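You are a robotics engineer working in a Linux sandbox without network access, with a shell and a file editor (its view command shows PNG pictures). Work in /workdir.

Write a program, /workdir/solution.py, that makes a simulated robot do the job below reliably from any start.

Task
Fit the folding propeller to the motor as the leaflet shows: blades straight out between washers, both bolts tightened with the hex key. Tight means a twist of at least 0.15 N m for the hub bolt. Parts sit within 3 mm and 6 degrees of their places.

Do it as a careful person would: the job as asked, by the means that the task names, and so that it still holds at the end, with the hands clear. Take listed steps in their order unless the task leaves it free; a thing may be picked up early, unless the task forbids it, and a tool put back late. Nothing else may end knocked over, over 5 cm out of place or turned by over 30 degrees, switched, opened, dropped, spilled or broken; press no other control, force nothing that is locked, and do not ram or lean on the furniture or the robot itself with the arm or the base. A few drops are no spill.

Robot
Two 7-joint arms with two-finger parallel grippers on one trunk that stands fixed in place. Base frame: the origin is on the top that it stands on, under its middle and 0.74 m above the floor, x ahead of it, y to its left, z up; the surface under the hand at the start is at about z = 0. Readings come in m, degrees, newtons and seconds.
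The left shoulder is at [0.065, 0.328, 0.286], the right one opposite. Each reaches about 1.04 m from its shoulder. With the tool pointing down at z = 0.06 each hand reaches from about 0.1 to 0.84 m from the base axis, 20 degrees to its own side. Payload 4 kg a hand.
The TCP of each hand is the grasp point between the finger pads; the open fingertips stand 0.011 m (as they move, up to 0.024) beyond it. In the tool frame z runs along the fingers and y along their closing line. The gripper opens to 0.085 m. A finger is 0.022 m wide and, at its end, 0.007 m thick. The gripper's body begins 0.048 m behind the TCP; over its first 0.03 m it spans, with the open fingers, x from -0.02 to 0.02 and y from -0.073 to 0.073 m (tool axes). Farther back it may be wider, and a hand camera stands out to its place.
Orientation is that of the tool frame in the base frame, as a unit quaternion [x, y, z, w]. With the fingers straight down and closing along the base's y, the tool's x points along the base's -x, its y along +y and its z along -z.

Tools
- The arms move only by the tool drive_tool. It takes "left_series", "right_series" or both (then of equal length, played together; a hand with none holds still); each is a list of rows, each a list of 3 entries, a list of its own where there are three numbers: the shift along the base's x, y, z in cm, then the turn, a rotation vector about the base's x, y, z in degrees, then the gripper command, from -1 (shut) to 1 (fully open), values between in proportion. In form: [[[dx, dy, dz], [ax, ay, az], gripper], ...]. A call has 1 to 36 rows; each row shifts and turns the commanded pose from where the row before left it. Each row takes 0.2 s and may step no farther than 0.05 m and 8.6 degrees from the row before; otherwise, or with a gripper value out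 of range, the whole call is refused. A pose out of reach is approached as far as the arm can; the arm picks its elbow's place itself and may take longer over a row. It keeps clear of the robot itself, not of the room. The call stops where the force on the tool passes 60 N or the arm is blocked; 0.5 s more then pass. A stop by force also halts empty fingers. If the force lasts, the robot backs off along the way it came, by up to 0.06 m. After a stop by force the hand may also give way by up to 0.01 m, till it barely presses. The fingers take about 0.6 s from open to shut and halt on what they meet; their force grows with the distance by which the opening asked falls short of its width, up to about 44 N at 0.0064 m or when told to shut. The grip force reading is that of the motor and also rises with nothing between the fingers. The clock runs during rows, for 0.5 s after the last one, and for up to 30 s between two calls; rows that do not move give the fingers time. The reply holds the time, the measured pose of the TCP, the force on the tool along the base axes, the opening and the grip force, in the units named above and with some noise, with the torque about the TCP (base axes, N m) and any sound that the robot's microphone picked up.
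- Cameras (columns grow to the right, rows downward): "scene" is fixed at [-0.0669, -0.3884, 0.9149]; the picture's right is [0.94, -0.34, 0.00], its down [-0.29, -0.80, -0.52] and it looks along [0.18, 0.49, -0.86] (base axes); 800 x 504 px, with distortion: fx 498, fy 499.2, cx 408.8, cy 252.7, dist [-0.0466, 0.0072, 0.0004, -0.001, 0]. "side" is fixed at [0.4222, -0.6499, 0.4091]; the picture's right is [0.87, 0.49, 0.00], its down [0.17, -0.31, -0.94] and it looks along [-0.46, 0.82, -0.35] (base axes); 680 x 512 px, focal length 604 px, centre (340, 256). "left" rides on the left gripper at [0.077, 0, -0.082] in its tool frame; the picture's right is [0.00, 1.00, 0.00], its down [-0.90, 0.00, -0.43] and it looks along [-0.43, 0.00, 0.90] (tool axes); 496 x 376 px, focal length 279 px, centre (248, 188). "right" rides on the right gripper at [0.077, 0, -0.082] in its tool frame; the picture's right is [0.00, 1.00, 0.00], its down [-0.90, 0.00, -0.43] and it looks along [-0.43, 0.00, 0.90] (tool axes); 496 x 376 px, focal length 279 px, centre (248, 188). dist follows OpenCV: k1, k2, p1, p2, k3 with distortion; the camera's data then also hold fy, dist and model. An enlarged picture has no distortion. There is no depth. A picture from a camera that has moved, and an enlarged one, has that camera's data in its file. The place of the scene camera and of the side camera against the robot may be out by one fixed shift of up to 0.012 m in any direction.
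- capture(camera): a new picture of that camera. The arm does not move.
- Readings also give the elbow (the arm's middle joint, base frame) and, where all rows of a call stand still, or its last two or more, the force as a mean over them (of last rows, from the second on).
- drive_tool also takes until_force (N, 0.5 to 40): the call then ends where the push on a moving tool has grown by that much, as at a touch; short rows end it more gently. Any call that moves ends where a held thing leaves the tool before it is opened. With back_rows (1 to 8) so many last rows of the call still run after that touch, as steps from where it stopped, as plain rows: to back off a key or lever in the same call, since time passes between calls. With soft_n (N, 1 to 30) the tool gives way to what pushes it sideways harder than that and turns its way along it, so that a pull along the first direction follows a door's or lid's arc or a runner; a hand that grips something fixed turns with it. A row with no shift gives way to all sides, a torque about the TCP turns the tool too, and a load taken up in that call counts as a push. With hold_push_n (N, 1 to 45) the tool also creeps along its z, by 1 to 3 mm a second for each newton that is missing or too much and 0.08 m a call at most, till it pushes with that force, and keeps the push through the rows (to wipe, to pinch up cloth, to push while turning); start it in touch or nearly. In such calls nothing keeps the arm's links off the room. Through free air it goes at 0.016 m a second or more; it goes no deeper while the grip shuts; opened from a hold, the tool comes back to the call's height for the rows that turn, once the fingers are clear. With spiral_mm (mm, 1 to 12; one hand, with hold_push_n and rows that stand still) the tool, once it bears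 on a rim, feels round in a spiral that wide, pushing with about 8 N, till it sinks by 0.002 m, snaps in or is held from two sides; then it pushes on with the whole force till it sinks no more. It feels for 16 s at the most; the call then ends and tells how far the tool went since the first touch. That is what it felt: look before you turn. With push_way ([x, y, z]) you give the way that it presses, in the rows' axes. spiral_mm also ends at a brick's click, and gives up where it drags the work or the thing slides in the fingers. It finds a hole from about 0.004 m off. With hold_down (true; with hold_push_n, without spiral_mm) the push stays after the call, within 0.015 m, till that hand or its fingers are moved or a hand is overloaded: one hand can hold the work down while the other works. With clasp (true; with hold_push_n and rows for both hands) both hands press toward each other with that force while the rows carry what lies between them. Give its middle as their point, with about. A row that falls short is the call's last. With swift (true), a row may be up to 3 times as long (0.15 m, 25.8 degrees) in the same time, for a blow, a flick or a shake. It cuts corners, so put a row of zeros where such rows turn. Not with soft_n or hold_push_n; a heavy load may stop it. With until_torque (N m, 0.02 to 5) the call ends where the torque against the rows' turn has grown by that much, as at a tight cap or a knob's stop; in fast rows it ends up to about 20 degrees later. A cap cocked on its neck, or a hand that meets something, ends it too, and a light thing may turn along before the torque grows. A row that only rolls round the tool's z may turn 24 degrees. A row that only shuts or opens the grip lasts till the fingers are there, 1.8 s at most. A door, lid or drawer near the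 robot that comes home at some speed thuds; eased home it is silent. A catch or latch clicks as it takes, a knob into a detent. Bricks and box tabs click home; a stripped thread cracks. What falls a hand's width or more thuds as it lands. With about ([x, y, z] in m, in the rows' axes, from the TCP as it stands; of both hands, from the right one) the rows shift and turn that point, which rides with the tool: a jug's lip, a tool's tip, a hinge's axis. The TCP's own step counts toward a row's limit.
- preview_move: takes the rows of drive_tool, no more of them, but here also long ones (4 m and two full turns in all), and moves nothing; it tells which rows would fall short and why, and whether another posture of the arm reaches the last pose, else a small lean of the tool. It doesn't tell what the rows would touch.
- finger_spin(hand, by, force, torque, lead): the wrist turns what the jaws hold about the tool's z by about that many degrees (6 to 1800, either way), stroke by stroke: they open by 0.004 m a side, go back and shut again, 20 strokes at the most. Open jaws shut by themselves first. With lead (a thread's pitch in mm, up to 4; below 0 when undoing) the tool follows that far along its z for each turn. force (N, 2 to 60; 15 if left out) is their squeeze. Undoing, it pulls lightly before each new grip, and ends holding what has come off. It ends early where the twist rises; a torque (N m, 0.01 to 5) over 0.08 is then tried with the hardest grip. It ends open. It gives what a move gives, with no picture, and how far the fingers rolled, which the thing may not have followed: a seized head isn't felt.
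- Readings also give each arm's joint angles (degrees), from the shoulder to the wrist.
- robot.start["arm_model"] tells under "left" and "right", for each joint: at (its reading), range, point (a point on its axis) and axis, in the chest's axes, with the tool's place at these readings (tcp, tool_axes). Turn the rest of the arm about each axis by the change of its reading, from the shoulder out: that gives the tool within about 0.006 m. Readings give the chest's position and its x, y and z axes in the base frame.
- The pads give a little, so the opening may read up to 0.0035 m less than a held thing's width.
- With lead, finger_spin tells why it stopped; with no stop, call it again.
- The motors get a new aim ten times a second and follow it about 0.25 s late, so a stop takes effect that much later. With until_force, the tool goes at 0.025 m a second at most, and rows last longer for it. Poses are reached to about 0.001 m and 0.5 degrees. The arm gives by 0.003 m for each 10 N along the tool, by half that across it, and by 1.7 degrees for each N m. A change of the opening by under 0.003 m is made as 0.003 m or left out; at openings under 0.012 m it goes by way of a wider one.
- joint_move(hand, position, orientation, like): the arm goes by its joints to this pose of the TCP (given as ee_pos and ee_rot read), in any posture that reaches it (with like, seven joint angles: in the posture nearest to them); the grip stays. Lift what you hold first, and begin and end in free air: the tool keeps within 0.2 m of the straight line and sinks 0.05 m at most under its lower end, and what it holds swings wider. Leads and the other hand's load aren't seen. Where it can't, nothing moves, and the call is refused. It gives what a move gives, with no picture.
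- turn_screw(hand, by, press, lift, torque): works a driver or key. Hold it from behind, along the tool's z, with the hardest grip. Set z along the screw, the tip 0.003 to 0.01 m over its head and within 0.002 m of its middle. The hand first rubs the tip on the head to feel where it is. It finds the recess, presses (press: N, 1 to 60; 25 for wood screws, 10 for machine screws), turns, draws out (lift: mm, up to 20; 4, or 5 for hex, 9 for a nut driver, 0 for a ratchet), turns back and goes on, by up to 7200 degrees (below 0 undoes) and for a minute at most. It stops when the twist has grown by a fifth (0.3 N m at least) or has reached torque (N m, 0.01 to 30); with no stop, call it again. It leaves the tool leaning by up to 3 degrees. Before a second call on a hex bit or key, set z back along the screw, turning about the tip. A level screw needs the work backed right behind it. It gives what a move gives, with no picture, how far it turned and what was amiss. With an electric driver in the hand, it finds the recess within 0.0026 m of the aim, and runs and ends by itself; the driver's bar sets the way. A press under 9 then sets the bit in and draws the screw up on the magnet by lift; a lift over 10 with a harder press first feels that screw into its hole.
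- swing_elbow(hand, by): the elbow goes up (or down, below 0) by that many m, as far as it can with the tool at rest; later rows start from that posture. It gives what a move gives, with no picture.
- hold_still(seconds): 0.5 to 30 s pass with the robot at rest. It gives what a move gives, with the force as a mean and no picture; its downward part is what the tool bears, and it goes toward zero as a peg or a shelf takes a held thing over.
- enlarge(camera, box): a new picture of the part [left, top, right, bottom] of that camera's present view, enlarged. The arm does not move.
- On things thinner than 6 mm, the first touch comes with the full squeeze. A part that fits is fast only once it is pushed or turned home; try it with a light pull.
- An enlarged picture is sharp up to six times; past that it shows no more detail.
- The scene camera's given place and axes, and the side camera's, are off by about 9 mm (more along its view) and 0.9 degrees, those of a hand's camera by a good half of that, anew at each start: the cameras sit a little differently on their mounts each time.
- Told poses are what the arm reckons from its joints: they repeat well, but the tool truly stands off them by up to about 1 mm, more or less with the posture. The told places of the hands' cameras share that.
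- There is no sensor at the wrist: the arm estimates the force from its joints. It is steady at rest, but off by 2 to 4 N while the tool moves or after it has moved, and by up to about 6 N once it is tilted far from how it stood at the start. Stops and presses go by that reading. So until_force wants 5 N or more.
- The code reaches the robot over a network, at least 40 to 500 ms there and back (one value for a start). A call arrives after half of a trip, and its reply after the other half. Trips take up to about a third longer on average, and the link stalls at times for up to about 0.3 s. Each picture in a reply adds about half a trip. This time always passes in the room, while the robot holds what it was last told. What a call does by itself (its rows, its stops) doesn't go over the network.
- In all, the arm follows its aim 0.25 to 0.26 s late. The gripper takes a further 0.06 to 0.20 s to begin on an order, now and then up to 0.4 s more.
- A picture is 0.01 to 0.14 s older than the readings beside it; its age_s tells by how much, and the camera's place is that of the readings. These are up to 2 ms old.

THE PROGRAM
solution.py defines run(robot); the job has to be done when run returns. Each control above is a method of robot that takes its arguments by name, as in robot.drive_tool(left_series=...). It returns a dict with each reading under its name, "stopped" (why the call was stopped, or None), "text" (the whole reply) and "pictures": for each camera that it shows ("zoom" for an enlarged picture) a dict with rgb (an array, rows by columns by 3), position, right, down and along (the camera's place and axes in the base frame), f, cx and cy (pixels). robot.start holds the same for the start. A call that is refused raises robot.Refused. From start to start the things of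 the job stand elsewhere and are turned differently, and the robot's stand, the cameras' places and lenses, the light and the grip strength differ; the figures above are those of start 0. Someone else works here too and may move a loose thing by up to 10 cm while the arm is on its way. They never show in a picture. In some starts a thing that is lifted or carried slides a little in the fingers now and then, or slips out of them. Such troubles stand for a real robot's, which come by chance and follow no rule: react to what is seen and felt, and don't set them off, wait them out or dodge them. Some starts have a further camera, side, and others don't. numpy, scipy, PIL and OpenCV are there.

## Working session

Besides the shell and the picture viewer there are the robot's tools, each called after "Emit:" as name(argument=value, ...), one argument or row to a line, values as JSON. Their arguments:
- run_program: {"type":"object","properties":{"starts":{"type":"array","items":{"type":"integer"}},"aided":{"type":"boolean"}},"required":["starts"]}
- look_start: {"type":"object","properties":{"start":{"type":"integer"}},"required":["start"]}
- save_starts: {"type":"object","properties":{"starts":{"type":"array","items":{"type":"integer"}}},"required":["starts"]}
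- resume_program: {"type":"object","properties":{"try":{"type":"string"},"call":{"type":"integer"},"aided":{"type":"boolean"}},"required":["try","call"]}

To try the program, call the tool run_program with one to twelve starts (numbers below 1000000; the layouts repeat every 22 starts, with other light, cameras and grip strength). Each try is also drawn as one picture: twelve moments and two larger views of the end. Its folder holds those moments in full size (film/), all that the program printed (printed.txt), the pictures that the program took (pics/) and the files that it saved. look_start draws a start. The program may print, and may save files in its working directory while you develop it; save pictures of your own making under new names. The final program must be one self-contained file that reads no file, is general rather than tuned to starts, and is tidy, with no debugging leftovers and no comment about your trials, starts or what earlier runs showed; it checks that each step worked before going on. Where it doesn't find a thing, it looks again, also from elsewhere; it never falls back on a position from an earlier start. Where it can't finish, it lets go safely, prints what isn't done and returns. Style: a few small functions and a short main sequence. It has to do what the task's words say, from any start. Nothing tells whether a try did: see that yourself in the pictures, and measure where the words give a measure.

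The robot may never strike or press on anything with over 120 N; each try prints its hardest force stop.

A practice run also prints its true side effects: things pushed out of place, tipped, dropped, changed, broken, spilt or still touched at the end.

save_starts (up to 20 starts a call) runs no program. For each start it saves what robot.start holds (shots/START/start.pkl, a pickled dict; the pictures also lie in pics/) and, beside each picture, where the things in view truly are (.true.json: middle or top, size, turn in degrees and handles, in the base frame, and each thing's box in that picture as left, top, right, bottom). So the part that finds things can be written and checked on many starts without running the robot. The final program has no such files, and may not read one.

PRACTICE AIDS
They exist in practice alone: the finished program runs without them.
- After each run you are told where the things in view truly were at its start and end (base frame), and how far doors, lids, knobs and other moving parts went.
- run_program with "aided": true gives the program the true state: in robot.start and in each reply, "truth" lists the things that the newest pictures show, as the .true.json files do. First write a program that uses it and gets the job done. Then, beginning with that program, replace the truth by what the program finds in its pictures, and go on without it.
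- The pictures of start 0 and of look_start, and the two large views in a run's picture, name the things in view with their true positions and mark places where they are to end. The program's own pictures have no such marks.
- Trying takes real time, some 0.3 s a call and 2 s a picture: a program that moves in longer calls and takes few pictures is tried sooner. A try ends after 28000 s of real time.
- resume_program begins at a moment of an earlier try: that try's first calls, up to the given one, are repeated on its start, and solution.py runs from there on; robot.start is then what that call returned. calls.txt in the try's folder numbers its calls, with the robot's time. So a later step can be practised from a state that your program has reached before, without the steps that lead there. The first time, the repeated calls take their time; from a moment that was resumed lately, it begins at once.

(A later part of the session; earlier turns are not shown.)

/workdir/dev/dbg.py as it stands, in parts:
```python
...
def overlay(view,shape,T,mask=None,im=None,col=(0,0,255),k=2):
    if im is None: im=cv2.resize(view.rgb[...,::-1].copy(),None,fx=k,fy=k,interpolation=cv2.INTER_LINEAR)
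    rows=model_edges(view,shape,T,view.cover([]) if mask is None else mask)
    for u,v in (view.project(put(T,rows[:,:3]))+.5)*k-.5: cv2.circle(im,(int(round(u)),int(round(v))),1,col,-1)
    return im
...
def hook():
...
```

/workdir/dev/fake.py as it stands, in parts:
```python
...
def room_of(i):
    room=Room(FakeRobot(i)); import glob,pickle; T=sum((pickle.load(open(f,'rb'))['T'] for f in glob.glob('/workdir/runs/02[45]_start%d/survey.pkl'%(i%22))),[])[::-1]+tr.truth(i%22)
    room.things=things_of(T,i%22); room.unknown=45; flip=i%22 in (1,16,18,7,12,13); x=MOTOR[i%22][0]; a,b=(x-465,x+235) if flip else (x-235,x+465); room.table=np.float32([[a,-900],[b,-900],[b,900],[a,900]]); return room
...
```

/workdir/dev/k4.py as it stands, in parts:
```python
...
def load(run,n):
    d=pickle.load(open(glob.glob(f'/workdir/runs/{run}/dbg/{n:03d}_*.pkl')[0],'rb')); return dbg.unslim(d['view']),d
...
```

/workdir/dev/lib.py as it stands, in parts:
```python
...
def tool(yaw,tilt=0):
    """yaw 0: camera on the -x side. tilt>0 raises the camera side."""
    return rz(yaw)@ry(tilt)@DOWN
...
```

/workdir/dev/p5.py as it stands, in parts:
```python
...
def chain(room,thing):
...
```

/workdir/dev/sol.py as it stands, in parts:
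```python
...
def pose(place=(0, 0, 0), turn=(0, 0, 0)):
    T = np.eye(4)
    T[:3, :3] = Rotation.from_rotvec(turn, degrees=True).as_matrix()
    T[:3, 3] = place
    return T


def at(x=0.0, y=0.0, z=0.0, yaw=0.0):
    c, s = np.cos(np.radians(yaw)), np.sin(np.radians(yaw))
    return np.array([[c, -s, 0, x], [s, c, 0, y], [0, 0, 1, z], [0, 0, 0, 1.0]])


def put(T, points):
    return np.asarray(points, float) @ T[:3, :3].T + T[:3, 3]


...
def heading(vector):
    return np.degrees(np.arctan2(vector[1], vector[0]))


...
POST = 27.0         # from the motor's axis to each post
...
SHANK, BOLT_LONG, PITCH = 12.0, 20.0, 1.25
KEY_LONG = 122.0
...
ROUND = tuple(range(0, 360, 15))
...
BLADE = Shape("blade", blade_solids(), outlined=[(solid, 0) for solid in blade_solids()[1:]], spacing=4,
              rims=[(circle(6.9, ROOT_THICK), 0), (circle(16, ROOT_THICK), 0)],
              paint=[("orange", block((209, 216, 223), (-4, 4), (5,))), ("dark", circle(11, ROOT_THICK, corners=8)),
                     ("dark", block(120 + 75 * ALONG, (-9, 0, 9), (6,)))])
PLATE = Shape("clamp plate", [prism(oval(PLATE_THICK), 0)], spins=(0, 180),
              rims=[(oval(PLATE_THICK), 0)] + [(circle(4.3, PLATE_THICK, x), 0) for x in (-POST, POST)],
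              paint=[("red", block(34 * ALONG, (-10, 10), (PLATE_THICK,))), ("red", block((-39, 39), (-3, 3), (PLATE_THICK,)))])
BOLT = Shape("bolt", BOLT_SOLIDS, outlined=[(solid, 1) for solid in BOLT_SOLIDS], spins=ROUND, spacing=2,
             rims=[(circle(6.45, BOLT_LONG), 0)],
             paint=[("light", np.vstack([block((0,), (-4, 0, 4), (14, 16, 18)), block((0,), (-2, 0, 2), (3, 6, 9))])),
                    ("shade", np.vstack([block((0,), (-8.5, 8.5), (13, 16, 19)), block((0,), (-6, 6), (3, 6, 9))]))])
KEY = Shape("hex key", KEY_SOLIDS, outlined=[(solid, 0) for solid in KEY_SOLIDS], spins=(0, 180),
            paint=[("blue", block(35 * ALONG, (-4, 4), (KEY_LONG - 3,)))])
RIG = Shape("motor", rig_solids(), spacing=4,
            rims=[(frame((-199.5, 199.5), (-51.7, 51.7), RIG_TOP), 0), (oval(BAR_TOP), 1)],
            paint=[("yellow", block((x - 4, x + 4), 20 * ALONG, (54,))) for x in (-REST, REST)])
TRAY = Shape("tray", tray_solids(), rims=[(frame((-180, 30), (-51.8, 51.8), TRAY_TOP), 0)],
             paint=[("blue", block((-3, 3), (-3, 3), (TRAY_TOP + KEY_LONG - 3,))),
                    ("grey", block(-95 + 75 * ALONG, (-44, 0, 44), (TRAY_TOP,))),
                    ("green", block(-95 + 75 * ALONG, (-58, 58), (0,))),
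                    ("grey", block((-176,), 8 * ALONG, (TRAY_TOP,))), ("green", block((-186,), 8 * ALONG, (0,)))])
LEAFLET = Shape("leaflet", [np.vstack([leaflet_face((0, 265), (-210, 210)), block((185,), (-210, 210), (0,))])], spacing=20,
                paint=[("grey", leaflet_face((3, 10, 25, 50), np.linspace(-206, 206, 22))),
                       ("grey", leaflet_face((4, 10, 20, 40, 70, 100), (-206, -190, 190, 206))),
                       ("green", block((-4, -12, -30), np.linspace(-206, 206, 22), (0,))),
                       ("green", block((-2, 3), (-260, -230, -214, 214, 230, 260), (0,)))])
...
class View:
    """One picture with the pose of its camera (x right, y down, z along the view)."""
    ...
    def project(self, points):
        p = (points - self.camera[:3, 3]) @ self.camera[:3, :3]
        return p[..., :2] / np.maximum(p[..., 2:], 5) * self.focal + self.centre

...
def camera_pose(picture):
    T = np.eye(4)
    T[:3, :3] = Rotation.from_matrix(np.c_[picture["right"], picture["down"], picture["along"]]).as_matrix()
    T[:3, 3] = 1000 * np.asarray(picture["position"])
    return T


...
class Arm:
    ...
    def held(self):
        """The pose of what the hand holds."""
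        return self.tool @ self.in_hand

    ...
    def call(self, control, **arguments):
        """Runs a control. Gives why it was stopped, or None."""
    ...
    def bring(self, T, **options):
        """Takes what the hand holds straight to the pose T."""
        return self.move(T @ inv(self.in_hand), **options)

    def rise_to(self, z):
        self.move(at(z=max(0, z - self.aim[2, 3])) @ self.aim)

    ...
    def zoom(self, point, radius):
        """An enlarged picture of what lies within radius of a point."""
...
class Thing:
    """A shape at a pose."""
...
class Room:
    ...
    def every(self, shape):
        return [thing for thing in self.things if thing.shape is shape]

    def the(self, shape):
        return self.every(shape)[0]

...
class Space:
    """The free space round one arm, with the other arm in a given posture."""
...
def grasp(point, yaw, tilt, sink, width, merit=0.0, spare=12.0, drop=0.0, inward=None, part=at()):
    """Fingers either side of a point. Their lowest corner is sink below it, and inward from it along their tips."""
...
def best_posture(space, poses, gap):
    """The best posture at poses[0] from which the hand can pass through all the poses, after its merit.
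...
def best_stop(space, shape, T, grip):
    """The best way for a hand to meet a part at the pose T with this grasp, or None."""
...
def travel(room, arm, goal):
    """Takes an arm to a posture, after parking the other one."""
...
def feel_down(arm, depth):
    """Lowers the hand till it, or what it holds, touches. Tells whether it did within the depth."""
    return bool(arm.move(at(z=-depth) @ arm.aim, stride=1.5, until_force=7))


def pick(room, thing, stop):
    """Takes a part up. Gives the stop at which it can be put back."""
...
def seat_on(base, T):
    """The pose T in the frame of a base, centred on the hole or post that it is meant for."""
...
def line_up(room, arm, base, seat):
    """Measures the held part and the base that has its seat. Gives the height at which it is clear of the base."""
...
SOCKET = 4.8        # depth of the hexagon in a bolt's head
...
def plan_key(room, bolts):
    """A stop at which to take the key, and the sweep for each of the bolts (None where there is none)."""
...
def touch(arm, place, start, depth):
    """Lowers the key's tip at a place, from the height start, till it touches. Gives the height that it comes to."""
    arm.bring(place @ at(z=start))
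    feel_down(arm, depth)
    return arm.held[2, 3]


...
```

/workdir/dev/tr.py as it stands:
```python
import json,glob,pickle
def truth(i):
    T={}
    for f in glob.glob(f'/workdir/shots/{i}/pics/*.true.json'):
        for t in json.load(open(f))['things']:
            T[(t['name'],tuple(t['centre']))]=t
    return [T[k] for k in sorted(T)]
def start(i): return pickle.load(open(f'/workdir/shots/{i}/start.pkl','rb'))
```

```bash
cd /workdir/dev; cat src/i_key.py src/j_main.py; cat full.py; cat res.sh; cat dbg.py 2>/dev/null | head -120; ls; ls ../runs
```

```text
# ---------------------------------------------------------------- key work

SOCKET = 4.8        # depth of the hexagon in a bolt's head
PLAY = 8.0          # how far the key turns from the middle of the hexagon before it drives
TWIST = 0.45        # N m; three times what is asked, since the arm reads a twist only roughly

Sweep = namedtuple("Sweep", "angle merit pose posture")     # pose: the key's at the start of a stroke


def widest_sweep(space, head, grip):
    """The widest clockwise stroke that the hand can make with the key on a bolt's head, or None."""
    tools = [head @ at(yaw=-yaw) @ inv(grip.in_hand) for yaw in ROUND]
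    free = [best_posture(space, [T], grip.width) is not None for T in tools]
    for angle in (180, 120, 60):
        sweeps = []
        for first in range(len(ROUND)):
            run = np.arange(first, first + angle // 15 + 2) % len(ROUND)
            poses = [at(z=RISE / 2) @ tools[first]] + [tools[i] for i in (*run[::2], run[-1])]
            found = all(free[i] for i in run) and best_posture(space, poses, grip.width)
            if found and found[0] > -7:
                sweeps.append(Sweep(angle, found[0], head @ at(yaw=-ROUND[first]), found[1]))
        if sweeps:
            return max(sweeps, key=lambda sweep: sweep.merit)
    return None


def plan_key(room, bolts):
    """A stop at which to take the key, and the sweep for each of the bolts (None where there is none)."""
    key, plans = room.the(KEY), []
    for arm, grip in product(room.arms, grasps(KEY, key.pose, key.pose)):
        space = Space(room, arm, without=key)
        stop = best_stop(space, KEY, key.pose, grip)
        if stop:
            plans.append((stop, [widest_sweep(space, bolt.pose @ at(z=BOLT_LONG - SOCKET - 4), grip) for bolt in bolts]))
    plans = [plan for plan in plans if any(plan[1])]
    if not plans:
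        raise Trouble("neither arm can work the key")
    return max(plans, key=lambda plan: plan[0].merit + sum(s.merit - 900 / s.angle if s else -100 for s in plan[1]))


def turn_key(arm, axis, *marks, **options):
    """Takes the key through marks of yaw and height about an upright axis. Tells whether it was stopped."""
    now = inv(axis) @ arm.aim @ arm.in_hand
    z, yaw, tools = now[2, 3], marks[0][0] + (heading(now[:, 0]) - marks[0][0] + 160) % 360 - 160, [arm.aim]
    for next_yaw, next_z in marks:
        count = int(max(abs(next_yaw - yaw) / 8, abs(next_z - z) / 4)) + 1
        tools += [axis @ at(0, 0, *mark) @ inv(arm.in_hand) for mark in np.linspace((z, yaw), (next_z, next_yaw), count + 1)[1:]]
        yaw, z = next_yaw, next_z
    return bool(arm.drive([step_between(a, b) for a, b in zip(tools, tools[1:])], **options))


def touch(arm, place, start, depth):
    """Lowers the key's tip at a place, from the height start, till it touches. Gives the height that it comes to."""
    arm.bring(place @ at(z=start))
    feel_down(arm, depth)
    return arm.held[2, 3]


def bears_twist(arm, axis, idle):
    """Turns on by small steps, and tells whether the bolt comes to hold against the whole twist."""
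    yaw, z = heading((inv(axis) @ arm.held)[:, 0]), arm.held[2, 3]
    for turned in range(3, 25, 3):
        turn_key(arm, axis, (yaw - turned, z))
        twist = abs(arm.moment[2] - idle)
        if twist > TWIST:
            break
    turn_key(arm, axis, (yaw + PLAY / 2, z))
    return twist > TWIST


def feel_head(room, arm, sweep):
    """Finds a bolt roughly by eye. Gives its axis, and the heights at which the key meets the plate and the head."""
    plate = room.the(PLATE)
    seat, free = seat_on(plate, sweep.pose), plate.pose[2, 3] + PLATE_THICK + 19
    travel(room, arm, sweep.posture)
    line_up(room, arm, plate, at(z=14) @ seat)
    axis = plate.pose @ seat
    inward, axis[2, 3] = (plate.pose - axis)[:2, 3] / POST, 0
    arm.bring(at(*15 * inward, free) @ axis)
    floor = touch(arm, at(*15 * inward) @ axis, free - 14, 12)
    arm.bring(at(*15 * inward, floor + 19) @ axis)
    top = touch(arm, at(*5.5 * inward) @ axis, floor + 19, 15)
    arm.rise_to(arm.tool[2, 3] + 3)
    return axis, floor, top


def sight_head(arm, axis, top):
    """Measures the key's tip and the bolt's head side by side in one picture. Gives the bolt's axis."""
    level = (2, 2, 0.05, 0.01, 0.01, 0.01)
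    arm.bring(axis @ at(9, 0, top + 2))
    view = arm.zoom(put(axis, (4, 0, top)), 18)
    tip = match(view, KEY, [arm.held], 3, level)
    head = match(view, HEAD, [axis @ at(z=top)], 3, level)
    if min(tip.quality, head.quality) < 0.6:
        return axis
    arm.in_hand = inv(arm.tool) @ tip.pose
    return at(*(head.pose - axis)[:2, 3]) @ axis


def tighten(room, arm, sweep):
    """Drives one bolt home stroke by stroke. Tells whether it is down on the plate and tight."""
    axis, floor, top = feel_head(room, arm, sweep)
    axis = sight_head(arm, axis, top)
    lowest, misses = floor + BOLT_LONG - SHANK - SOCKET, 0
    for _ in range(60):
        aim = axis @ at(*PECKS[misses])
        z, idle = touch(arm, aim, top + 2, SOCKET + 5), arm.moment[2]
        if z < max(lowest, top - SOCKET) - 2 or misses == 19:
            break
        if top - z > 0.6:
            inside, off_aim = top - z > 3, (inv(aim) @ arm.held)[:2, 3]
            if turn_key(arm, aim, (-sweep.angle - PLAY, z + 0.3 if inside else z - 2.2), until_torque=TWIST):
                return bears_twist(arm, aim, idle) and arm.held[2, 3] < lowest + 1.5
            if not inside:
                feel_down(arm, 4)
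                z = arm.held[2, 3]
            if top - z > 3:
                top, axis, misses = z + SOCKET - sweep.angle / 360 * PITCH, aim @ at(*off_aim / 2), -1
            turn_key(arm, axis, (-sweep.angle, z + 0.3), (-sweep.angle, top + 3), (0, top + 3))
        else:
            arm.bring(aim @ at(z=top + 3))
        misses += 1
    return False


def key_round(room, loose):
    """Takes the key, tightens those of the loose bolts that it can, and puts it back. Tells whether all are tight."""
    key = room.the(KEY)
    stop, sweeps = plan_key(room, loose)
    arm = stop.arm
    home = pick(room, key, stop)
    try:
        for bolt, sweep in zip(list(loose), sweeps):
            for _ in range(4 if sweep else 0):
                try:
                    tight = tighten(room, arm, sweep)
                finally:
                    arm.rise_to((at(z=RISE / 2) @ sweep.pose @ inv(stop.grasp.in_hand))[2, 3])
                if tight:
                    loose.remove(bolt)
                    break
    finally:
        if arm.part:
            set_down(room, home)
    return not loose


# ---------------------------------------------------------------- main

def stack():
    """The leaflet's steps: each a part, the thing that it goes on, and its seat there."""
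    z = BAR_TOP
    for shape, thick in ((WASHER, WASHER_THICK), (BLADE, ROOT_THICK), (WASHER, WASHER_THICK)):
        yield from ((shape, RIG, at(yaw=yaw) @ at(POST, 0, z)) for yaw in (0, 180))
        z += thick
    yield PLATE, RIG, at(z=z)
    yield from ((BOLT, PLATE, at(x, 0, 1)) for x in (POST, -POST))


def get_ready(room):
    for arm in room.arms:
        arm.rise_to(400)
    for arm in room.arms:
        arm.calibrate()
    survey(room)
    survey_tray(room)


def clear_away(room):
    """Lowers whatever is still in a hand till it rests, lets go, and parks the arms."""
    for arm in room.arms:
        if arm.part:
            height, arm.part = arm.tool[2, 3], None
            arm.move(at(z=-height) @ arm.tool, stride=20, until_force=7)
            arm.jaws(arm.gap + 12)
            arm.rise_to(height)
    for arm in room.arms:
        if arm.busy:
            travel(room, arm, PARKED)


def run(robot):
    room = Room(robot)
    steps = [(f"fitting a {shape.name}", fit_part, shape, base, seat) for shape, base, seat in stack()]
    doing = "finding the parts"
    try:
        get_ready(room)
        for doing, *step in steps:
            persist(room, *step)
        doing = "tightening the bolts and putting the key back"
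        persist(room, key_round, room.every(BOLT))
    except Trouble as trouble:
        print(f"Not done: {doing}, and what follows it: {trouble}.")
    clear_away(room)
import sys,os; os.environ['OMP_NUM_THREADS']='1'; sys.path.insert(0,'/workdir/dev')
import sol,dbg,time; dbg.hook()
def run(robot):
    r=dbg.Counting(robot); sol.run(r); print('calls',r.n,'time',r.last['time'],'cpu %.0f'%time.process_time())
#!/bin/bash
# res.sh folder step
cat > /workdir/solution.py <<EOT
import sys,os; os.environ['OMP_NUM_THREADS']='1'; sys.path.insert(0,'/workdir/dev')
import sol,dbg,time; dbg.hook()
def run(robot):
    dbg.resume(robot,'$1',$2)
EOT
grep "STEP $2" /workdir/runs/$1/trace.txt
"""Development hooks: overlays of matches, a trace, checkpoints."""
import sol,os,pickle,time,traceback
from sol import *
np.set_printoptions(precision=2,suppress=True,linewidth=170)
N=[0]; R=[None]; QUIET=[0]; TRUTH={}
def log(*a):
    with open('trace.txt','a') as f: print('[%d]'%(R[0].n if R[0] else 0),*a,file=f)
def overlay(view,shape,T,mask=None,im=None,col=(0,0,255),k=2):
    if im is None: im=cv2.resize(view.rgb[...,::-1].copy(),None,fx=k,fy=k,interpolation=cv2.INTER_LINEAR)
    rows=model_edges(view,shape,T,view.cover([]) if mask is None else mask)
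    for u,v in (view.project(put(T,rows[:,:3]))+.5)*k-.5: cv2.circle(im,(int(round(u)),int(round(v))),1,col,-1)
    return im
def slim(view): return dict(rgb=view.rgb,camera=view.camera.copy(),f=view.focal,cx=view.centre[0]+.5,cy=view.centre[1]+.5,hand=view.hand)
def unslim(d):
    v=View(d,d['camera']); v.hand=d['hand']; return v
def dump(view,shape,T,hidden,text,**more):
    os.makedirs('dbg',exist_ok=True); N[0]+=1
    im=overlay(view,shape,T,view.cover([*view.hand,*hidden]))
    cv2.putText(im,'%d %s %s'%(N[0],shape.name,text),(5,28),0,1,(0,255,255),2)
    name='dbg/%03d_%s'%(N[0],shape.name.replace(' ','_'))
    cv2.imwrite(name+'.jpg',im,[cv2.IMWRITE_JPEG_QUALITY,85])
    pickle.dump(dict(view=slim(view),hidden=list(hidden),shape=shape.name,**more),open(name+'.pkl','wb'))
def near_truth(shape,T):
    if not R[0] or shape.points is None: return ''
    c=put(T,shape.boxes[:,:3].mean(0) if 0 else (shape.points.max(0)+shape.points.min(0))/2)
    k={'washer':'washer','blade':'blade','clamp plate':'plate','bolt':'bolt','hex key':'key'}.get(shape.name)
    ts=[t for t in R[0].truth if k and k in t['name']]
    if not ts: return ''
    t=min(ts,key=lambda t:norm(1000*np.array(t['centre'])-c))
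    return 'TRUE-seen %s yaw %.1f tilt %.1f'%((1000*np.array(t['centre'])-c).round(1),(t['yaw']-heading(T[:,0])+90)%180-90,t['tilt'])
_match=sol.match
def match(view,shape,guesses,reach,doubt,hidden=()):
    fit=_match(view,shape,guesses,reach,doubt,hidden)
    if view.focal>300 and not QUIET[0] and fit.seen>11:
        dump(view,shape,fit.pose,hidden,'q%.2f n%d'%(fit.quality,fit.seen),guesses=guesses,reach=reach,doubt=doubt,fit=tuple(fit))
        log('   #%d'%N[0],sys._getframe(1).f_code.co_name,shape.name,'q%.2f n%d'%(fit.quality,fit.seen),step_between(guesses[0],fit.pose).round(1),near_truth(shape,fit.pose))
    return fit
import sys
def describe(stop):
    T=stop.pose@inv(stop.grasp.in_hand); tilt=np.degrees(np.arcsin(T[2,0]))
    return f"{stop.arm.side[0]} m{stop.merit:.1f} t{tilt:.0f} yaw{heading(np.cross(T[:3,1],(0,0,1))):.0f} at {stop.pose[:3,3].round()}"
def wrap(name,before=None,after=None,owner=sol):
    f=getattr(owner,name)
    def g(*a,**k):
        if before: before(*a,**k)
        try: r=f(*a,**k)
        except Trouble as e:
            if not getattr(e,'told',0): e.told=1; log('!! in',name,':',e); print('[%d] !!'%R[0].n,name,e)
            raise
        if after: after(r,*a,**k)
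        return r
    setattr(owner,name,g)
def hook():
    sol.match=match
    _sf=sol.stray_fit
    def stray_fit(room,view,shape,place,hidden):
        QUIET[0]+=1; r=_sf(room,view,shape,place,hidden); QUIET[0]-=1
        if r[0]>.5 or view.focal>1000:
            dump(view,shape,r[1],hidden,'like %.2f'%r[0],place=place,level=room.level(place),fit=r); log('   #%d'%N[0],'stray',shape.name,'%.2f'%r[0],'f%.0f'%view.focal,place.round(),'slant %.0f head %.0f'%(slant(r[1]),heading(r[1][:,2])),near_truth(shape,r[1]))
        return r
    sol.stray_fit=stray_fit
    def things(r,room): log('things',[(t.shape.name[:5],*map(int,t.middle().round())) for t in room.things])
    wrap('survey',after=things); wrap('survey_tray',after=things)
    wrap('search',before=lambda room,s,n:log('search',s.name,n.round()),after=lambda r,room,*a:things(r,room))
    wrap('pick',before=lambda room,t,s:log(' pick',t.shape.name,describe(s),'w',s.grasp.width,s.grasp.opening),after=lambda r,room,t,s:log('   gap %.1f'%s.arm.gap))
    wrap('set_down',before=lambda room,s:log(' set',describe(s)))
    def fd(arm,depth): arm.z0=arm.aim[2,3]
    wrap('feel_down',before=fd,after=lambda r,arm,depth:log('   feel',r,'short %.1f'%(arm.tool[2,3]-arm.z0+depth),'F',arm.force.round(),'z %.1f'%arm.held[2,3] if arm.part else ''))
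    wrap('turn_key',after=lambda r,arm,axis,*m,**k:(k or len(m)==1) and log('   turn',r,'yaw %.0f z %.1f'%(heading((inv(axis)@arm.held)[:,0]),arm.held[2,3]),'M %.2f'%arm.moment[2],'F',arm.force.round(),'gap %.1f'%arm.gap))
    wrap('touch',after=lambda r,arm,place,*a:log('      off',(inv(place)@arm.held)[:2,3].round(1),'at',arm.held[:2,3].round(1),'sl %.1f'%slant(arm.held)))
    wrap('bears_twist',after=lambda r,arm,*a:log('  bears',r,'M %.2f'%arm.moment[2]))
    wrap('tighten',before=lambda room,arm,s:log(' tighten',s.angle,'%.1f'%s.merit),after=lambda r,*a:log(' tight',r))
    wrap('vantage',after=lambda r,room,arm,m,T:distance(r,T)>1 and log('   aside %.0f'%distance(r,T)))
    for n in ('travel','fit_part','key_round','get_ready','clear_away'): wrap(n)
    def begin(room,step,*a):
        k=STEP[0]; STEP[0]+=1; save(room,str(k)); log('STEP',k,a[0].name if isinstance(a[0],Shape) else 'key','cpu %.0f'%time.process_time())
    wrap('persist',before=begin)
STEP=[0]
import copyreg
SH={s.name:s for s in [*vars(sol).values(),*MARKS.values()] if isinstance(s,Shape)}
def shape_named(n): return SH[n]
copyreg.pickle(Shape,lambda s:(shape_named,(s.name,)))
copyreg.pickle(View,lambda v:(unslim,(slim(v),)))
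class Counting:
    """Counts calls so that a checkpoint knows where to resume."""
    def __init__(s,robot,n=0): s.r=robot; s.n=n; s.start=robot.start; s.Refused=robot.Refused; s.last=None; s.truth=[]; R[0]=s
    def __getattr__(s,name):
        if name.startswith('__'): raise AttributeError(name)
        f=getattr(s.r,name)
        def g(**k):
            s.n+=1
            try: s.last=f(**k)
            except s.Refused as e: log('REFUSED',name,e); raise
            if s.last.get('pictures'): s.truth=s.last.get('truth',[])
            st=s.last['stopped']
            if st and 'changed by as much' not in st and 'torque' not in st: log('STOPPED',name,st[:200])
            for line in s.last['text'].split('\n'):
                if any(w in line for w in ('sound','thud','crack','out of reach')): log('TEXT',line[:200])
            return s.last
        return g
    def __reduce__(s): return (int,(s.n,))
def save(room,tag,**extra):
    pickle.dump((room,extra),open(f'state_{tag}.pkl','wb'))
def load(robot,path):
    room,extra=pickle.load(open(path,'rb')); r=Counting(robot,room.arms[0].robot)
    for arm in room.arms: arm.robot=r
    return room,extra
def resume(robot,folder,k):
    room,_=load(robot,'/workdir/runs/%s/state_%d.pkl'%(folder,k)); STEP[0]=k
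    try:
        for st in list(sol.stack())[k:]: sol.persist(room,sol.fit_part,*st)
        sol.persist(room,sol.key_round,room.every(BOLT))
    except Trouble as e: print('NOT DONE',e)
    sol.clear_away(room)
__pycache__
b1.py
b2.py
b3.py
b4.py
b5.py
build.py
c1.py
c2.py
c3.py
c4.py
c5.py
c6.py
c7.py
c8.py
c9.py
cal8.npy
calL.npy
calR.npy
dbg.py
ed.py
fake.py
fit.py
full.py
g1.py
k1.py
k2.py
k3.py
k4.py
kin.py
lib.py
m1.py
m2.py
motors.pkl
ov.py
p1.py
p2.py
p3.py
p4.py
p5.py
p6.py
r1.py
r2.py
res.sh
s1.py
s2.py
s3.py
s4.py
s5.py
s6.py
s7.py
sol.py
src
src_bak1
src_bak2
tr.py
w1.py
002_start1
003_start10
004_start2
006_start0
007_start0
008_start0
009_start0
010_start0
011_start0
012_start0
013_start9
014_start9
015_start9
016_start9
017_start9
018_start9
019_start9
020_start9
021_start9
022_start9
023_start0
023_start1
023_start2
023_start3
024_start0
024_start1
024_start2
024_start3
024_start4
024_start5
024_start6
024_start7
024_start8
024_start9
025_start11
025_start12
025_start13
025_start15
025_start16
025_start17
025_start18
025_start19
026_start0
027_start0
027_start9
028_start9
029_start9
030_start0
030_start1
030_start2
030_start3
030_start4
030_start7
031_start0
032_start0
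033_start0
```

```bash
cd /workdir; grep -l "turn_screw" runs/*/calls.txt; grep -l "spiral" runs/*/calls.txt; grep -l finger_spin runs/*/calls.txt; grep -h -A60 "STEP 9" runs/030_start2/trace.txt | cut -c1-150 | head -90
```

```text
[321] STEP 9 key cpu 117
[321]  pick hex key l m-9.0 t-15 yaw-90 at [205. -99.   5.] w 18 30.0
[331]    #82 look_again hex key q0.90 n111 [-1.7 -1.5 -0.  -0.  -0.  -0. ] TRUE-seen [1.6 0.7 0. ] yaw 0.1 tilt 0.0
[334]    feel False short -0.8 F [1. 0. 1.] 
[336]    gap 18.2
[336]  tighten 180 -3.7
[340]    #83 check_hold hex key q0.91 n95 [-1.7 -3.2 -0.7 -1.1  0.5  0.5] TRUE-seen [3.8 2.3 1.1] yaw -0.3 tilt 0.0
[341]    #84 line_up clamp plate q0.98 n128 [-2.1  1.3 -0.   0.   0.   0.2] TRUE-seen [2.3 0.4 0.1] yaw -0.4 tilt 0.0
[344]    feel True short 6.2 F [-1.  0.  1.] z 74.1
[347]    feel True short 9.6 F [-0.  0.  1.] z 87.7
[350]    feel True short 7.7 F [-1. -1.  1.] z 87.6
[353]    feel True short 7.7 F [-1.  0.  1.] z 87.6
[356]    feel True short 7.7 F [ 0. -0.  1.] z 87.6
[359]    feel True short 7.8 F [0. 0. 0.] z 87.7
[362]    feel True short 7.7 F [ 0. -1. -0.] z 87.5
[365]    feel True short 8.0 F [0. 0. 1.] z 87.8
[368]    feel True short 7.7 F [-0.  0.  2.] z 87.6
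[371]    feel True short 7.7 F [ 0. -0.  1.] z 87.5
[374]    feel True short 7.7 F [-1. -0.  2.] z 87.5
[377]    feel True short 7.5 F [0. 0. 1.] z 87.4
[380]    feel True short 7.7 F [ 0. -0.  1.] z 87.5
[383]    feel True short 7.8 F [-0.  0. -0.] z 87.6
[386]    feel True short 7.9 F [-1.  0. -0.] z 87.7
[389]    feel True short 7.8 F [ 1. -1.  0.] z 87.8
[392]    feel True short 7.7 F [0. 1. 0.] z 87.5
[395]    feel True short 7.7 F [ 0. -0.  0.] z 87.6
[398]    feel True short 7.9 F [-1.  1.  0.] z 87.8
[401]    feel True short 7.8 F [-0. -0. -0.] z 87.7
[404]    feel True short 7.8 F [-1. -0. -1.] z 87.7
[407]    feel True short 6.7 F [ 0. -0.  0.] z 86.6
[407]  tight False
[408]  tighten 180 -3.7
[411]    #85 check_hold hex key q0.94 n96 [-1.2 -0.2 -0.4  0.   0.4 -0. ] TRUE-seen [4.3 2.1 1.3] yaw 0.1 tilt 1.0
[412]    #86 line_up clamp plate q0.99 n128 [-0.1  0.2 -0.   0.   0.  -0.1] TRUE-seen [2.4 0.2 0.1] yaw -0.3 tilt 0.0
[415]    feel True short 5.8 F [-1. -0.  1.] z 73.7
[418]    feel False short -1.1 F [-1.  0. -0.] z 76.6
[421]    feel True short 4.8 F [-1.  2.  1.] z 73.5
[421]  tight False
[422]  tighten 180 -3.7
[425]    #87 check_hold hex key q0.96 n95 [-0.1  3.   0.2  1.5  0.1 -0.1] TRUE-seen [3.8 2.2 0.6] yaw -0.8 tilt 3.0
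[426]    #88 line_up clamp plate q0.98 n128 [-0.  -0.1 -0.   0.   0.   0. ] TRUE-seen [2.4 0.2 0.1] yaw -0.3 tilt 0.0
[429]    feel True short 6.1 F [0. 0. 0.] z 74.0
[432]    feel True short 9.7 F [-1. -1.  0.] z 87.7
[435]    feel True short 7.7 F [1. 0. 1.] z 87.5
[438]    feel True short 7.7 F [1. 0. 1.] z 87.6
[441]    feel True short 7.5 F [ 1. -0.  1.] z 87.4
[444]    feel True short 7.7 F [-0.  0.  0.] z 87.5
[447]    feel True short 7.7 F [0. 0. 1.] z 87.5
[450]    feel True short 7.5 F [-0. -0.  0.] z 87.4
[453]    feel True short 7.7 F [ 0. -1.  0.] z 87.6
[456]    feel True short 7.7 F [-0. -0.  1.] z 87.5
[459]    feel True short 6.4 F [-0. -1.  1.] z 86.3
[460]    turn False yaw 172 z 84.5 M 0.02 F [ 4.  1. -1.] gap 18.2
[461]    feel True short 1.7 F [2. 2. 0.] z 82.0
[464]    feel True short 8.4 F [-1.  1. -1.] z 86.6
[467]    feel True short 8.3 F [-0.  1.  1.] z 86.7
[470]    feel True short 8.3 F [-1.  0.  1.] z 86.7
[473]    feel True short 8.2 F [-1. -1. -0.] z 86.6
[476]    feel True short 8.2 F [-2. -0.  1.] z 86.6
[479]    feel True short 8.3 F [-1. -1.  1.] z 86.6
[482]    feel True short 8.2 F [-1. -0.  1.] z 86.6
```

```bash
cd /workdir/dev; cat k1.py; cat fake.py; ls ../shots | head -30; cat ../runs/029_start9/calls.txt | tail -5; grep STEP ../runs/030_start2/trace.txt ../runs/030_start4/trace.txt | tail -12
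```

```text
from fake import *
import sol,sys,time
def visible(grip):
    cam=put(inv(grip.in_hand),(77,0,-82)); out=[]
    for z in np.arange(0,100):
        p=np.array([0,0,z]); t=(KEY_LONG-18+2-z)/(cam[2]-z); out.append(abs((p+t*(cam-p))[0])>39+1.5)
    return sum(out)
G={(t,x):grasp((x,0,KEY_LONG),0,t,20,18) for t,x in ((15,0),(0,-15),(0,-22),(-8,-8),(-15,0),(-15,-10),(-25,0),(10,-28))}
print({k:visible(g) for k,g in G.items()})
for i in (0,3,1,7,8,9,19):
    room=room_of(i); rig=room.the(RIG); key=room.the(KEY)
    room.things=[t for t in room.things if t.shape in (RIG,TRAY,KEY,LEAFLET)]
    room.things+=[Thing(BLADE,rig.pose@at(yaw=y)@at(POST,0,54.5)) for y in (0,180)]+[Thing(PLATE,rig.pose@at(z=67))]
    bolts=[Thing(BOLT,rig.pose@at(x,0,68)) for x in (-POST,POST)]; room.things+=bolts
    print('layout',i)
    for k,grip in G.items():
        s=''
        for arm in room.arms:
            space=Space(room,arm,without=key); stop=best_stop(space,KEY,key.pose,grip)
            if stop:
                sw=[widest_sweep(space,b.pose@at(z=BOLT_LONG-SOCKET-4),grip) for b in bolts]
                s+=f"  {arm.side[0]} pick {stop.merit-grip.merit:.1f} "+' '.join('%d/%.1f'%(w.angle,w.merit) if w else '-' for w in sw)
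        print('  ',k,s)
from sol import *
import tr
MOTOR={**{i:(155,250) for i in (0,2,5,6,10,14,15,17)},**{i:(155,-250) for i in (3,4,11)},**{i:(145,250) for i in (1,16,18)},**{i:(145,-250) for i in (7,12,13)},8:(195,-250),9:(195,-200),19:(195,200)}
class FakeRobot:
    def __init__(s,i): s.start=tr.start(i)
def things_of(T,layout):
    out=[]; seen=set()
    for t in T:
        c=1000*np.array(t['centre']); n=t['name']; y=t['yaw']
        if any(m==n and norm(c-p)<12 for m,p in seen): continue
        seen.add((n,tuple(c)))
        if n=='clamp plate': out.append(Thing(PLATE,at(c[0],c[1],0,y)))
        if n=='propeller blade': out.append(Thing(BLADE,at(c[0],c[1],0,y)@at(-109.5)))
        if n=='leaflet': out.append(Thing(LEAFLET,at(c[0],c[1],0,y+90)@at(-96.5)))
        if 'key' in n:
            out.append(Thing(KEY,at(c[0],c[1],5,y))); out.append(Thing(TRAY,at(c[0],c[1],0,y+90)))
        if n=='hub bolt':
            out.append(Thing(BOLT,at(c[0],c[1],5) if t['tilt']<45 else at(c[0],c[1],11.5,y+180)@pose(turn=(0,90,0))@at(z=-10)))
        if n=='nylon washer':
            out.append(Thing(WASHER,at(c[0],c[1],15) if t['tilt']<5 else at(*c,-11)@pose(turn=(0,22,0))@at(z=-1.25)))
    out.append(Thing(RIG,at(*MOTOR[layout],0,90)))
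    return out
def room_of(i):
    room=Room(FakeRobot(i)); import glob,pickle; T=sum((pickle.load(open(f,'rb'))['T'] for f in glob.glob('/workdir/runs/02[45]_start%d/survey.pkl'%(i%22))),[])[::-1]+tr.truth(i%22)
    room.things=things_of(T,i%22); room.unknown=45; flip=i%22 in (1,16,18,7,12,13); x=MOTOR[i%22][0]; a,b=(x-465,x+235) if flip else (x-235,x+465); room.table=np.float32([[a,-900],[b,-900],[b,900],[a,900]]); return room
def describe(stop):
    T=stop.pose@inv(stop.grasp.in_hand); tilt=np.degrees(np.arcsin(T[2,0]))
    return f"{stop.arm.side[0]} m{stop.merit:.1f} t{tilt:.0f} yaw{heading(np.cross(T[:3,1],(0,0,1))):.0f}"
0
1
10
11
12
13
14
15
16
17
18
19
2
22
23
24
25
26
27
28
29
3
30
31
32
33
34
35
36
37
479 1104.8 s enlarge
480 1108.0 s joint_move
481 1110.9 s joint_move
482 1113.8 s joint_move
483 1116.7 s joint_move
../runs/030_start2/trace.txt:[247] STEP 8 bolt cpu 78
../runs/030_start2/trace.txt:[321] STEP 9 key cpu 117
../runs/030_start4/trace.txt:[40] STEP 0 washer cpu 9
../runs/030_start4/trace.txt:[63] STEP 1 washer cpu 11
../runs/030_start4/trace.txt:[84] STEP 2 blade cpu 19
../runs/030_start4/trace.txt:[112] STEP 3 blade cpu 22
../runs/030_start4/trace.txt:[155] STEP 4 washer cpu 24
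../runs/030_start4/trace.txt:[177] STEP 5 washer cpu 31
../runs/030_start4/trace.txt:[200] STEP 6 clamp plate cpu 36
../runs/030_start4/trace.txt:[229] STEP 7 bolt cpu 37
../runs/030_start4/trace.txt:[256] STEP 8 bolt cpu 39
../runs/030_start4/trace.txt:[279] STEP 9 key cpu 44
```

```bash
cd /workdir/dev; cat > k5.py <<'EOF'
from fake import *
import sol,sys,time
grip=grasp((0,0,KEY_LONG),0,0,20,18)
for i in (0,3,1,7,8,9,19):
    room=room_of(i); rig=room.the(RIG); key=room.the(KEY)
    room.things=[t for t in room.things if t.shape in (RIG,TRAY,KEY,LEAFLET)]
    room.things+=[Thing(BLADE,rig.pose@at(yaw=y)@at(POST,0,54.5)) for y in (0,180)]+[Thing(PLATE,rig.pose@at(z=67))]
    bolts=[Thing(BOLT,rig.pose@at(x,0,68)) for x in (-POST,POST)]; room.things+=bolts
    print('layout',i,key.pose[:3,3].round(),room.the(LEAFLET).pose[:3,3].round())
    for arm in room.arms:
        space=Space(room,arm,without=key); stop=best_stop(space,KEY,key.pose,grip)
        print('  ',arm.side,'pick',stop and round(stop.merit-grip.merit,1))
        for b in bolts:
            head=at(*b.pose[:3,3])@at(z=BOLT_LONG-SOCKET-4)
            tools=[head@at(yaw=-yaw)@inv(grip.in_hand) for yaw in ROUND]
            r=[best_posture(space,[T],18) for T in tools]
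            print('     ',' '.join('%3.0f'%x[0] if x else '  .' for x in r))
            best=next((x for x in r if x),None)
            if best: print('         q',best[1].round())
print(room.arms[0].chain.limits)
EOF
python3 k5.py
```

```text
layout 0 [ 205. -100.    5.] [371. 170.   0.]
   left pick -0.2
       -6  -9   .   .   .   .  -8  -4  -4  -4  -4  -4  -4  -4  -4  -4  -4  -4  -4  -4  -4  -4  -4  -4
         q [ -69.   24. -134.  139.   20.   60.  102.]
        .   .   .   .   .   .   .   .   .   .   .   .   .   .   .   .   .   .   .   .   .   .   .   .
   right pick -1.8
       -0  -0   .   .   .   .  -0  -0  -0  -0  -0  -0  -0  -0  -0  -0  -0  -0  -1  -1  -0  -0  -0  -0
         q [ 80.  39.   0.  70.  -0.  72. 100.]
        .   .   .   .   .   .   .   .   .   .   .  -1   .   .   .   .   .  -2   .   .   .   .   .   .
         q [ 81.  47.   0.  54.  -0.  79. -66.]
layout 3 [ 205. -600.    5.] [ 337. -390.    0.]
   left pick None
        .   .   .   .   .   .   .  -2   .   .   .   .   .  -1   .   .   .   .   .   .   .   .   .   .
         q [  89.   47.   19.   55.  -14.   80. -148.]
       -0  -0  -0  -0  -0  -1  -1  -0  -0  -0  -0  -0  -0  -0  -0  -0  -0  -0  -0   .   .   .   .  -0
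         q [ 80.  39.   0.  70.  -0.  72. 100.]
   right pick -0.4
        .   .   .   .   .   .   .   .   .   .   .   .   .   .   .   .   .   .   .   .   .   .   .   .
       -6  -4  -4  -4  -4  -4  -4  -4  -4  -4  -4  -4  -4  -4  -4  -4  -4  -4  -8   .   .   .   .  -8
         q [ -69.   24. -134.  139.   20.   59.  102.]Traceback (most recent call last):
  File "/workdir/dev/k5.py", line 9, in <module>
    print('layout',i,key.pose[:3,3].round(),room.the(LEAFLET).pose[:3,3].round())
                                            ~~~~~~~~^^^^^^^^^
  File "/workdir/dev/sol.py", line 720, in the
    return self.every(shape)[0]
           ~~~~~~~~~~~~~~~~~^^^
IndexError: list index out of range
```

```bash
cd /workdir; for i in 0 1 2 3 4 5 6 7 8 9; do echo -n "$i: "; ls shots/$i/pics | grep png | tr '\n' ' '; echo; done; grep -h -A40 "STEP 9" runs/030_start4/trace.txt | cut -c1-150 | head -60; cat solution.py
```

```text
0: 000_left.png 000_right.png 000_scene.png 000_side.png 
1: 000_left.png 000_right.png 000_scene.png 000_side.png 
2: 000_left.png 000_right.png 000_scene.png 000_side.png 
3: 000_left.png 000_right.png 000_scene.png 000_side.png 
4: 000_left.png 000_right.png 000_scene.png 000_side.png 
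5: 000_left.png 000_right.png 000_scene.png 000_side.png 
6: 000_left.png 000_right.png 000_scene.png 000_side.png 
7: 000_left.png 000_right.png 000_scene.png 000_side.png 
8: 000_left.png 000_right.png 000_scene.png 000_side.png 
9: 000_left.png 000_right.png 000_scene.png 000_side.png 
[279] STEP 9 key cpu 44
[279]  pick hex key r m-9.0 t-15 yaw90 at [ 205. -599.    5.] w 18 30.0
[282]    #49 look_again hex key q0.90 n112 [-0.6  0.5  0.   0.  -0.   0.3] TRUE-seen [ 0.4 -1.4 -0. ] yaw -0.2 tilt 0.0
[285]    feel False short -0.1 F [-1.  0. -1.] 
[287]    gap 18.0
[287]  tighten 120 -5.4
[292]    #50 check_hold hex key q0.92 n92 [-0.1 -2.3 -0.4 -1.  -0.1 -0.2] TRUE-seen [0.5 1.7 0.1] yaw 0.5 tilt 0.0
[293]    #51 line_up clamp plate q0.90 n128 [-0.1 -0.5  0.   0.   0.   0.1] TRUE-seen [ 0.4  1.1 -0.1] yaw 0.1 tilt 0.0
[296]    feel True short 6.1 F [ 1. -1. -2.] z 74.2
[299]    feel True short 9.9 F [-0. -2. -1.] z 88.0
[302]    feel True short 7.6 F [ 0. -0. -1.] z 87.9
[305]    feel True short 7.8 F [ 2. -0. -2.] z 88.0
[308]    feel True short 7.8 F [-0. -1. -0.] z 88.0
[311]    feel True short 7.8 F [ 1. -1.  0.] z 88.0
[314]    feel True short 7.7 F [-1. -1. -0.] z 88.0
[317]    feel True short 7.7 F [-0.  0. -1.] z 87.9
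[320]    feel True short 7.6 F [-1. -1. -0.] z 87.8
[323]    feel True short 6.4 F [ 0.  0. -2.] z 86.6
[324]    turn False yaw -128 z 85.5 M -0.21 F [-2.  1.  1.] gap 18.0
[325]    feel False short 2.1 F [-2.  1.  2.] z 82.7
[328]    feel True short 3.6 F [-0.  1. -0.] z 82.8
[329]    turn False yaw -128 z 82.4 M -0.21 F [-2.  0. -1.] gap 18.0
[332]    feel True short 2.9 F [ 0.  2. -0.] z 82.2
[333]    turn False yaw -128 z 82.2 M -0.14 F [ 0.  3. -5.] gap 18.0
[336]    feel True short 3.1 F [-0.  1. -1.] z 81.8
[337]    turn False yaw -128 z 81.6 M -0.09 F [-2.  1. -5.] gap 18.0
[340]    feel True short 3.2 F [0. 1. 1.] z 81.6
[341]    turn False yaw -128 z 81.2 M -0.16 F [-3.  2. -4.] gap 18.0
[344]    feel True short 2.8 F [-1.  0. -3.] z 81.0
[345]    turn False yaw -128 z 80.9 M -0.10 F [-3.  0. -5.] gap 18.0
[348]    feel True short 3.0 F [ 1.  0. -1.] z 80.6
[349]    turn False yaw -128 z 80.3 M -0.09 F [-3.  4. -4.] gap 18.0
[352]    feel True short 3.2 F [0. 1. 0.] z 80.4
[353]    turn False yaw -128 z 79.9 M -0.16 F [-2.  2. -4.] gap 18.0
[356]    feel True short 2.7 F [ 1. -0. -1.] z 79.7
[357]    turn False yaw -128 z 79.4 M -0.06 F [-2.  2. -5.] gap 18.0
[360]    feel True short 3.0 F [-1.  0.  0.] z 79.3
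[361]    turn False yaw -128 z 79.1 M -0.11 F [-1.  0. -4.] gap 18.0
[364]    feel True short 3.1 F [ 1.  1. -1.] z 79.0
[365]    turn False yaw -128 z 78.7 M -0.14 F [-2.  0. -4.] gap 18.0
[368]    feel True short 3.3 F [ 0.  2. -0.] z 78.9
import sys,os; os.environ['OMP_NUM_THREADS']='1'; sys.path.insert(0,'/workdir/dev')
import sol,dbg,time; dbg.hook()
from sol import *
def run(robot):
    room,_=dbg.load(robot,'/workdir/runs/030_start0/state_9.pkl'); r=room.arms[0].robot
    def bolts(tag):
        r.capture(camera='side'); print(tag,[(t['centre'],t['tilt']) for t in r.truth if 'bolt' in t['name']])
    bolts('resume')
    stop,sweeps=sol.plan_key(room,room.every(BOLT)); arm=stop.arm
    home=sol.pick(room,room.the(KEY),stop); bolts('picked')
    axis,floor,top=sol.feel_head(room,arm,sweeps[0]); bolts('felt')
    axis=sol.sight_head(arm,axis,top); print(axis[:3,3],floor,top)
    ims=[]
    p=r.capture(camera='side')['pictures']['side']; v=View(p,camera_pose(p)); u=v.project(put(axis,(0,0,top))); w,h=v.size/6/2; box=[int(u[0]-w),int(u[1]-h),int(u[0]+w),int(u[1]+h)]
    for dx in (-1,0,1,2,3):
        aim=axis@at(dx); arm.bring(aim@at(z=top+2)); arm.call('hold_still',seconds=.5)
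        arm.move(at(z=-8)@arm.aim,stride=.5,until_force=5); print(dx,(inv(axis)@arm.held)[:3,3].round(1),arm.force)
        vw=arm.zoom(put(axis,(0,0,top)),14); im=dbg.overlay(vw,KEY,arm.held,k=1); im=dbg.overlay(vw,HEAD,axis@at(z=top),im=im,col=(0,255,0),k=1)
        z=np.asarray(r.enlarge(camera='side',box=box)['pictures']['zoom']['rgb'])[...,::-1]
        ims.append(np.vstack([im[60:330,110:390],z[100:400,200:480]]))
        arm.rise_to(arm.tool[2,3]+4)
    cv2.imwrite('touch.png',np.hstack(ims)); bolts('end')
```

```bash
cd /workdir; cat > solution.py <<'EOF'
import sys,os; os.environ['OMP_NUM_THREADS']='1'; sys.path.insert(0,'/workdir/dev')
import sol,dbg,time; dbg.hook()
from sol import *
def run(robot):
    room,_=dbg.load(robot,'/workdir/runs/030_start4/state_9.pkl'); r=room.arms[0].robot
    stop,sweeps=sol.plan_key(room,room.every(BOLT)); arm=stop.arm
    home=sol.pick(room,room.the(KEY),stop); nominal=arm.in_hand.copy()
    plate=room.the(PLATE); sweep=sweeps[0]; seat=seat_on(plate,sweep.pose)
    travel(room,arm,sweep.posture); sol.line_up(room,arm,plate,at(z=14)@seat)
    fitted=arm.in_hand.copy(); print('fit-nominal',(inv(nominal)@fitted)[:3,3].round(2))
    axis=plate.pose@seat; axis[2,3]=0; print('axis',axis[:3,3],heading(axis[:,0]))
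    inward=(plate.pose-axis)[:2,3]/POST
    p=r.capture(camera='side')['pictures']['side']; v=View(p,camera_pose(p)); u=v.project(put(axis,(0,0,85))); w,h=v.size/6/2; box=[int(u[0]-w),int(u[1]-h),int(u[0]+w),int(u[1]+h)]
    for t in r.truth:
        if 'key' in t['name'] or 'bolt' in t['name']: print(t)
    ims=[]
    def shot(tag):
        arm.call('hold_still',seconds=.5)
        vw=arm.zoom(arm.held[:3,3],14); im=dbg.overlay(vw,KEY,arm.held,k=1)
        k=[t for t in r.truth if 'key' in t['name']]
        print(tag,'held tip',arm.held[:3,3].round(2),'mid',put(arm.held,(0,0,61)).round(2),'true',k and (k[0]['centre'],k[0]['tilt']))
        z=np.asarray(r.enlarge(camera='side',box=box)['pictures']['zoom']['rgb'])[...,::-1]
        ims.append(np.vstack([im[60:330,110:390],z[100:400,200:480]]))
    arm.bring(at(*15*inward,94)@axis); sol.touch(arm,at(*15*inward)@axis,80,12); shot('plate')
    arm.rise_to(arm.tool[2,3]+3); shot('plate+3')
    arm.bring(at(*15*inward,92)@axis); arm.bring(at(z=92)@axis); shot('over')
    sol.feel_down(arm,9); shot('head'); arm.rise_to(arm.tool[2,3]+4)
    arm.bring(axis@at(1.8,0,92)); sol.feel_down(arm,9); shot('head+1.8'); arm.rise_to(arm.tool[2,3]+10)
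    cv2.imwrite('touch.png',np.hstack(ims))
EOF
```

```text
(no output)
```

Emit:
resume_program(
  try="030_start4",
  call=279,
  aided=true,
)

```text
start 4: the program ran to its end; ended at 642 s after 41 calls; force stops 0; side effects: fp key is still touched; picture: runs/034_start4/film.png
truly, at the start (base frame, m): propeller blade middle [0.238, 0.077, 0.007], turned 0.0 degrees; nylon washer middle [0.055, -0.575, 0.016], turned -90.0 degrees; nylon washer middle [0.103, -0.575, 0.016], turned -88.0 degrees; propeller blade middle [0.177, 0.234, 0.007], turned 1.0 degrees; nylon washer middle [0.055, -0.625, 0.016], turned -90.0 degrees; nylon washer middle [0.102, -0.625, 0.016], turned -90.0 degrees; clamp plate middle [0.065, -0.225, 0.004], turned 126.0 degrees; hub bolt middle [0.145, -0.575, 0.015], turned -90.0 degrees; hub bolt middle [0.145, -0.625, 0.015], turned -90.0 degrees; t-handle hex key middle [0.205, -0.6, 0.066], turned -90.0 degrees; leaflet middle [0.364, -0.221, 0.133], turned -78.0 degrees
truly, at the end (base frame, m): propeller blade middle [0.154, -0.386, 0.061], turned -90.0 degrees; propeller blade middle [0.155, -0.113, 0.061], turned 90.0 degrees; clamp plate middle [0.155, -0.25, 0.071], turned 90.0 degrees; hub bolt middle [0.155, -0.223, 0.078], turned 74.0 degrees; hub bolt middle [0.155, -0.277, 0.079], turned 14.0 degrees; t-handle hex key middle [0.155, -0.277, 0.158], turned 90.0 degrees; leaflet middle [0.364, -0.221, 0.133], turned -78.0 degrees
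fit-nominal [ 1.79  0.01 -0.48]
axis [ 154.44 -278.07    0.  ] -90.09761310660514
{'name': 'hub bolt', 'centre': [0.155, -0.223, 0.078], 'size': [0.013, 0.013, 0.02], 'yaw': 74.0, 'tilt': 0, 'foot_top_z': [0.068, 0.088]}
{'name': 'hub bolt', 'centre': [0.155, -0.277, 0.079], 'size': [0.013, 0.013, 0.02], 'yaw': 14.0, 'tilt': 0, 'foot_top_z': [0.069, 0.089]}
{'name': 't-handle hex key', 'centre': [0.155, -0.276, 0.162], 'size': [0.08, 0.018, 0.122], 'yaw': 90.0, 'tilt': 0, 'foot_top_z': [0.101, 0.223]}
plate held tip [ 154.81 -262.42   74.53] mid [ 154.73 -262.28  135.53] true ([0.155, -0.26, 0.136], 1)
plate+3 held tip [ 154.42 -262.81   77.71] mid [ 154.34 -262.74  138.71] true ([0.155, -0.261, 0.139], 1)
over held tip [ 152.91 -277.84   91.41] mid [ 153.16 -277.66  152.41] true ([0.154, -0.276, 0.153], 1)
head held tip [ 152.62 -278.09   88.15] mid [ 152.9  -277.83  149.15] true ([0.154, -0.276, 0.149], 1)
head+1.8 held tip [ 154.58 -279.64   86.74] mid [ 154.37 -279.49  147.74] true ([0.155, -0.278, 0.148], 1)
```

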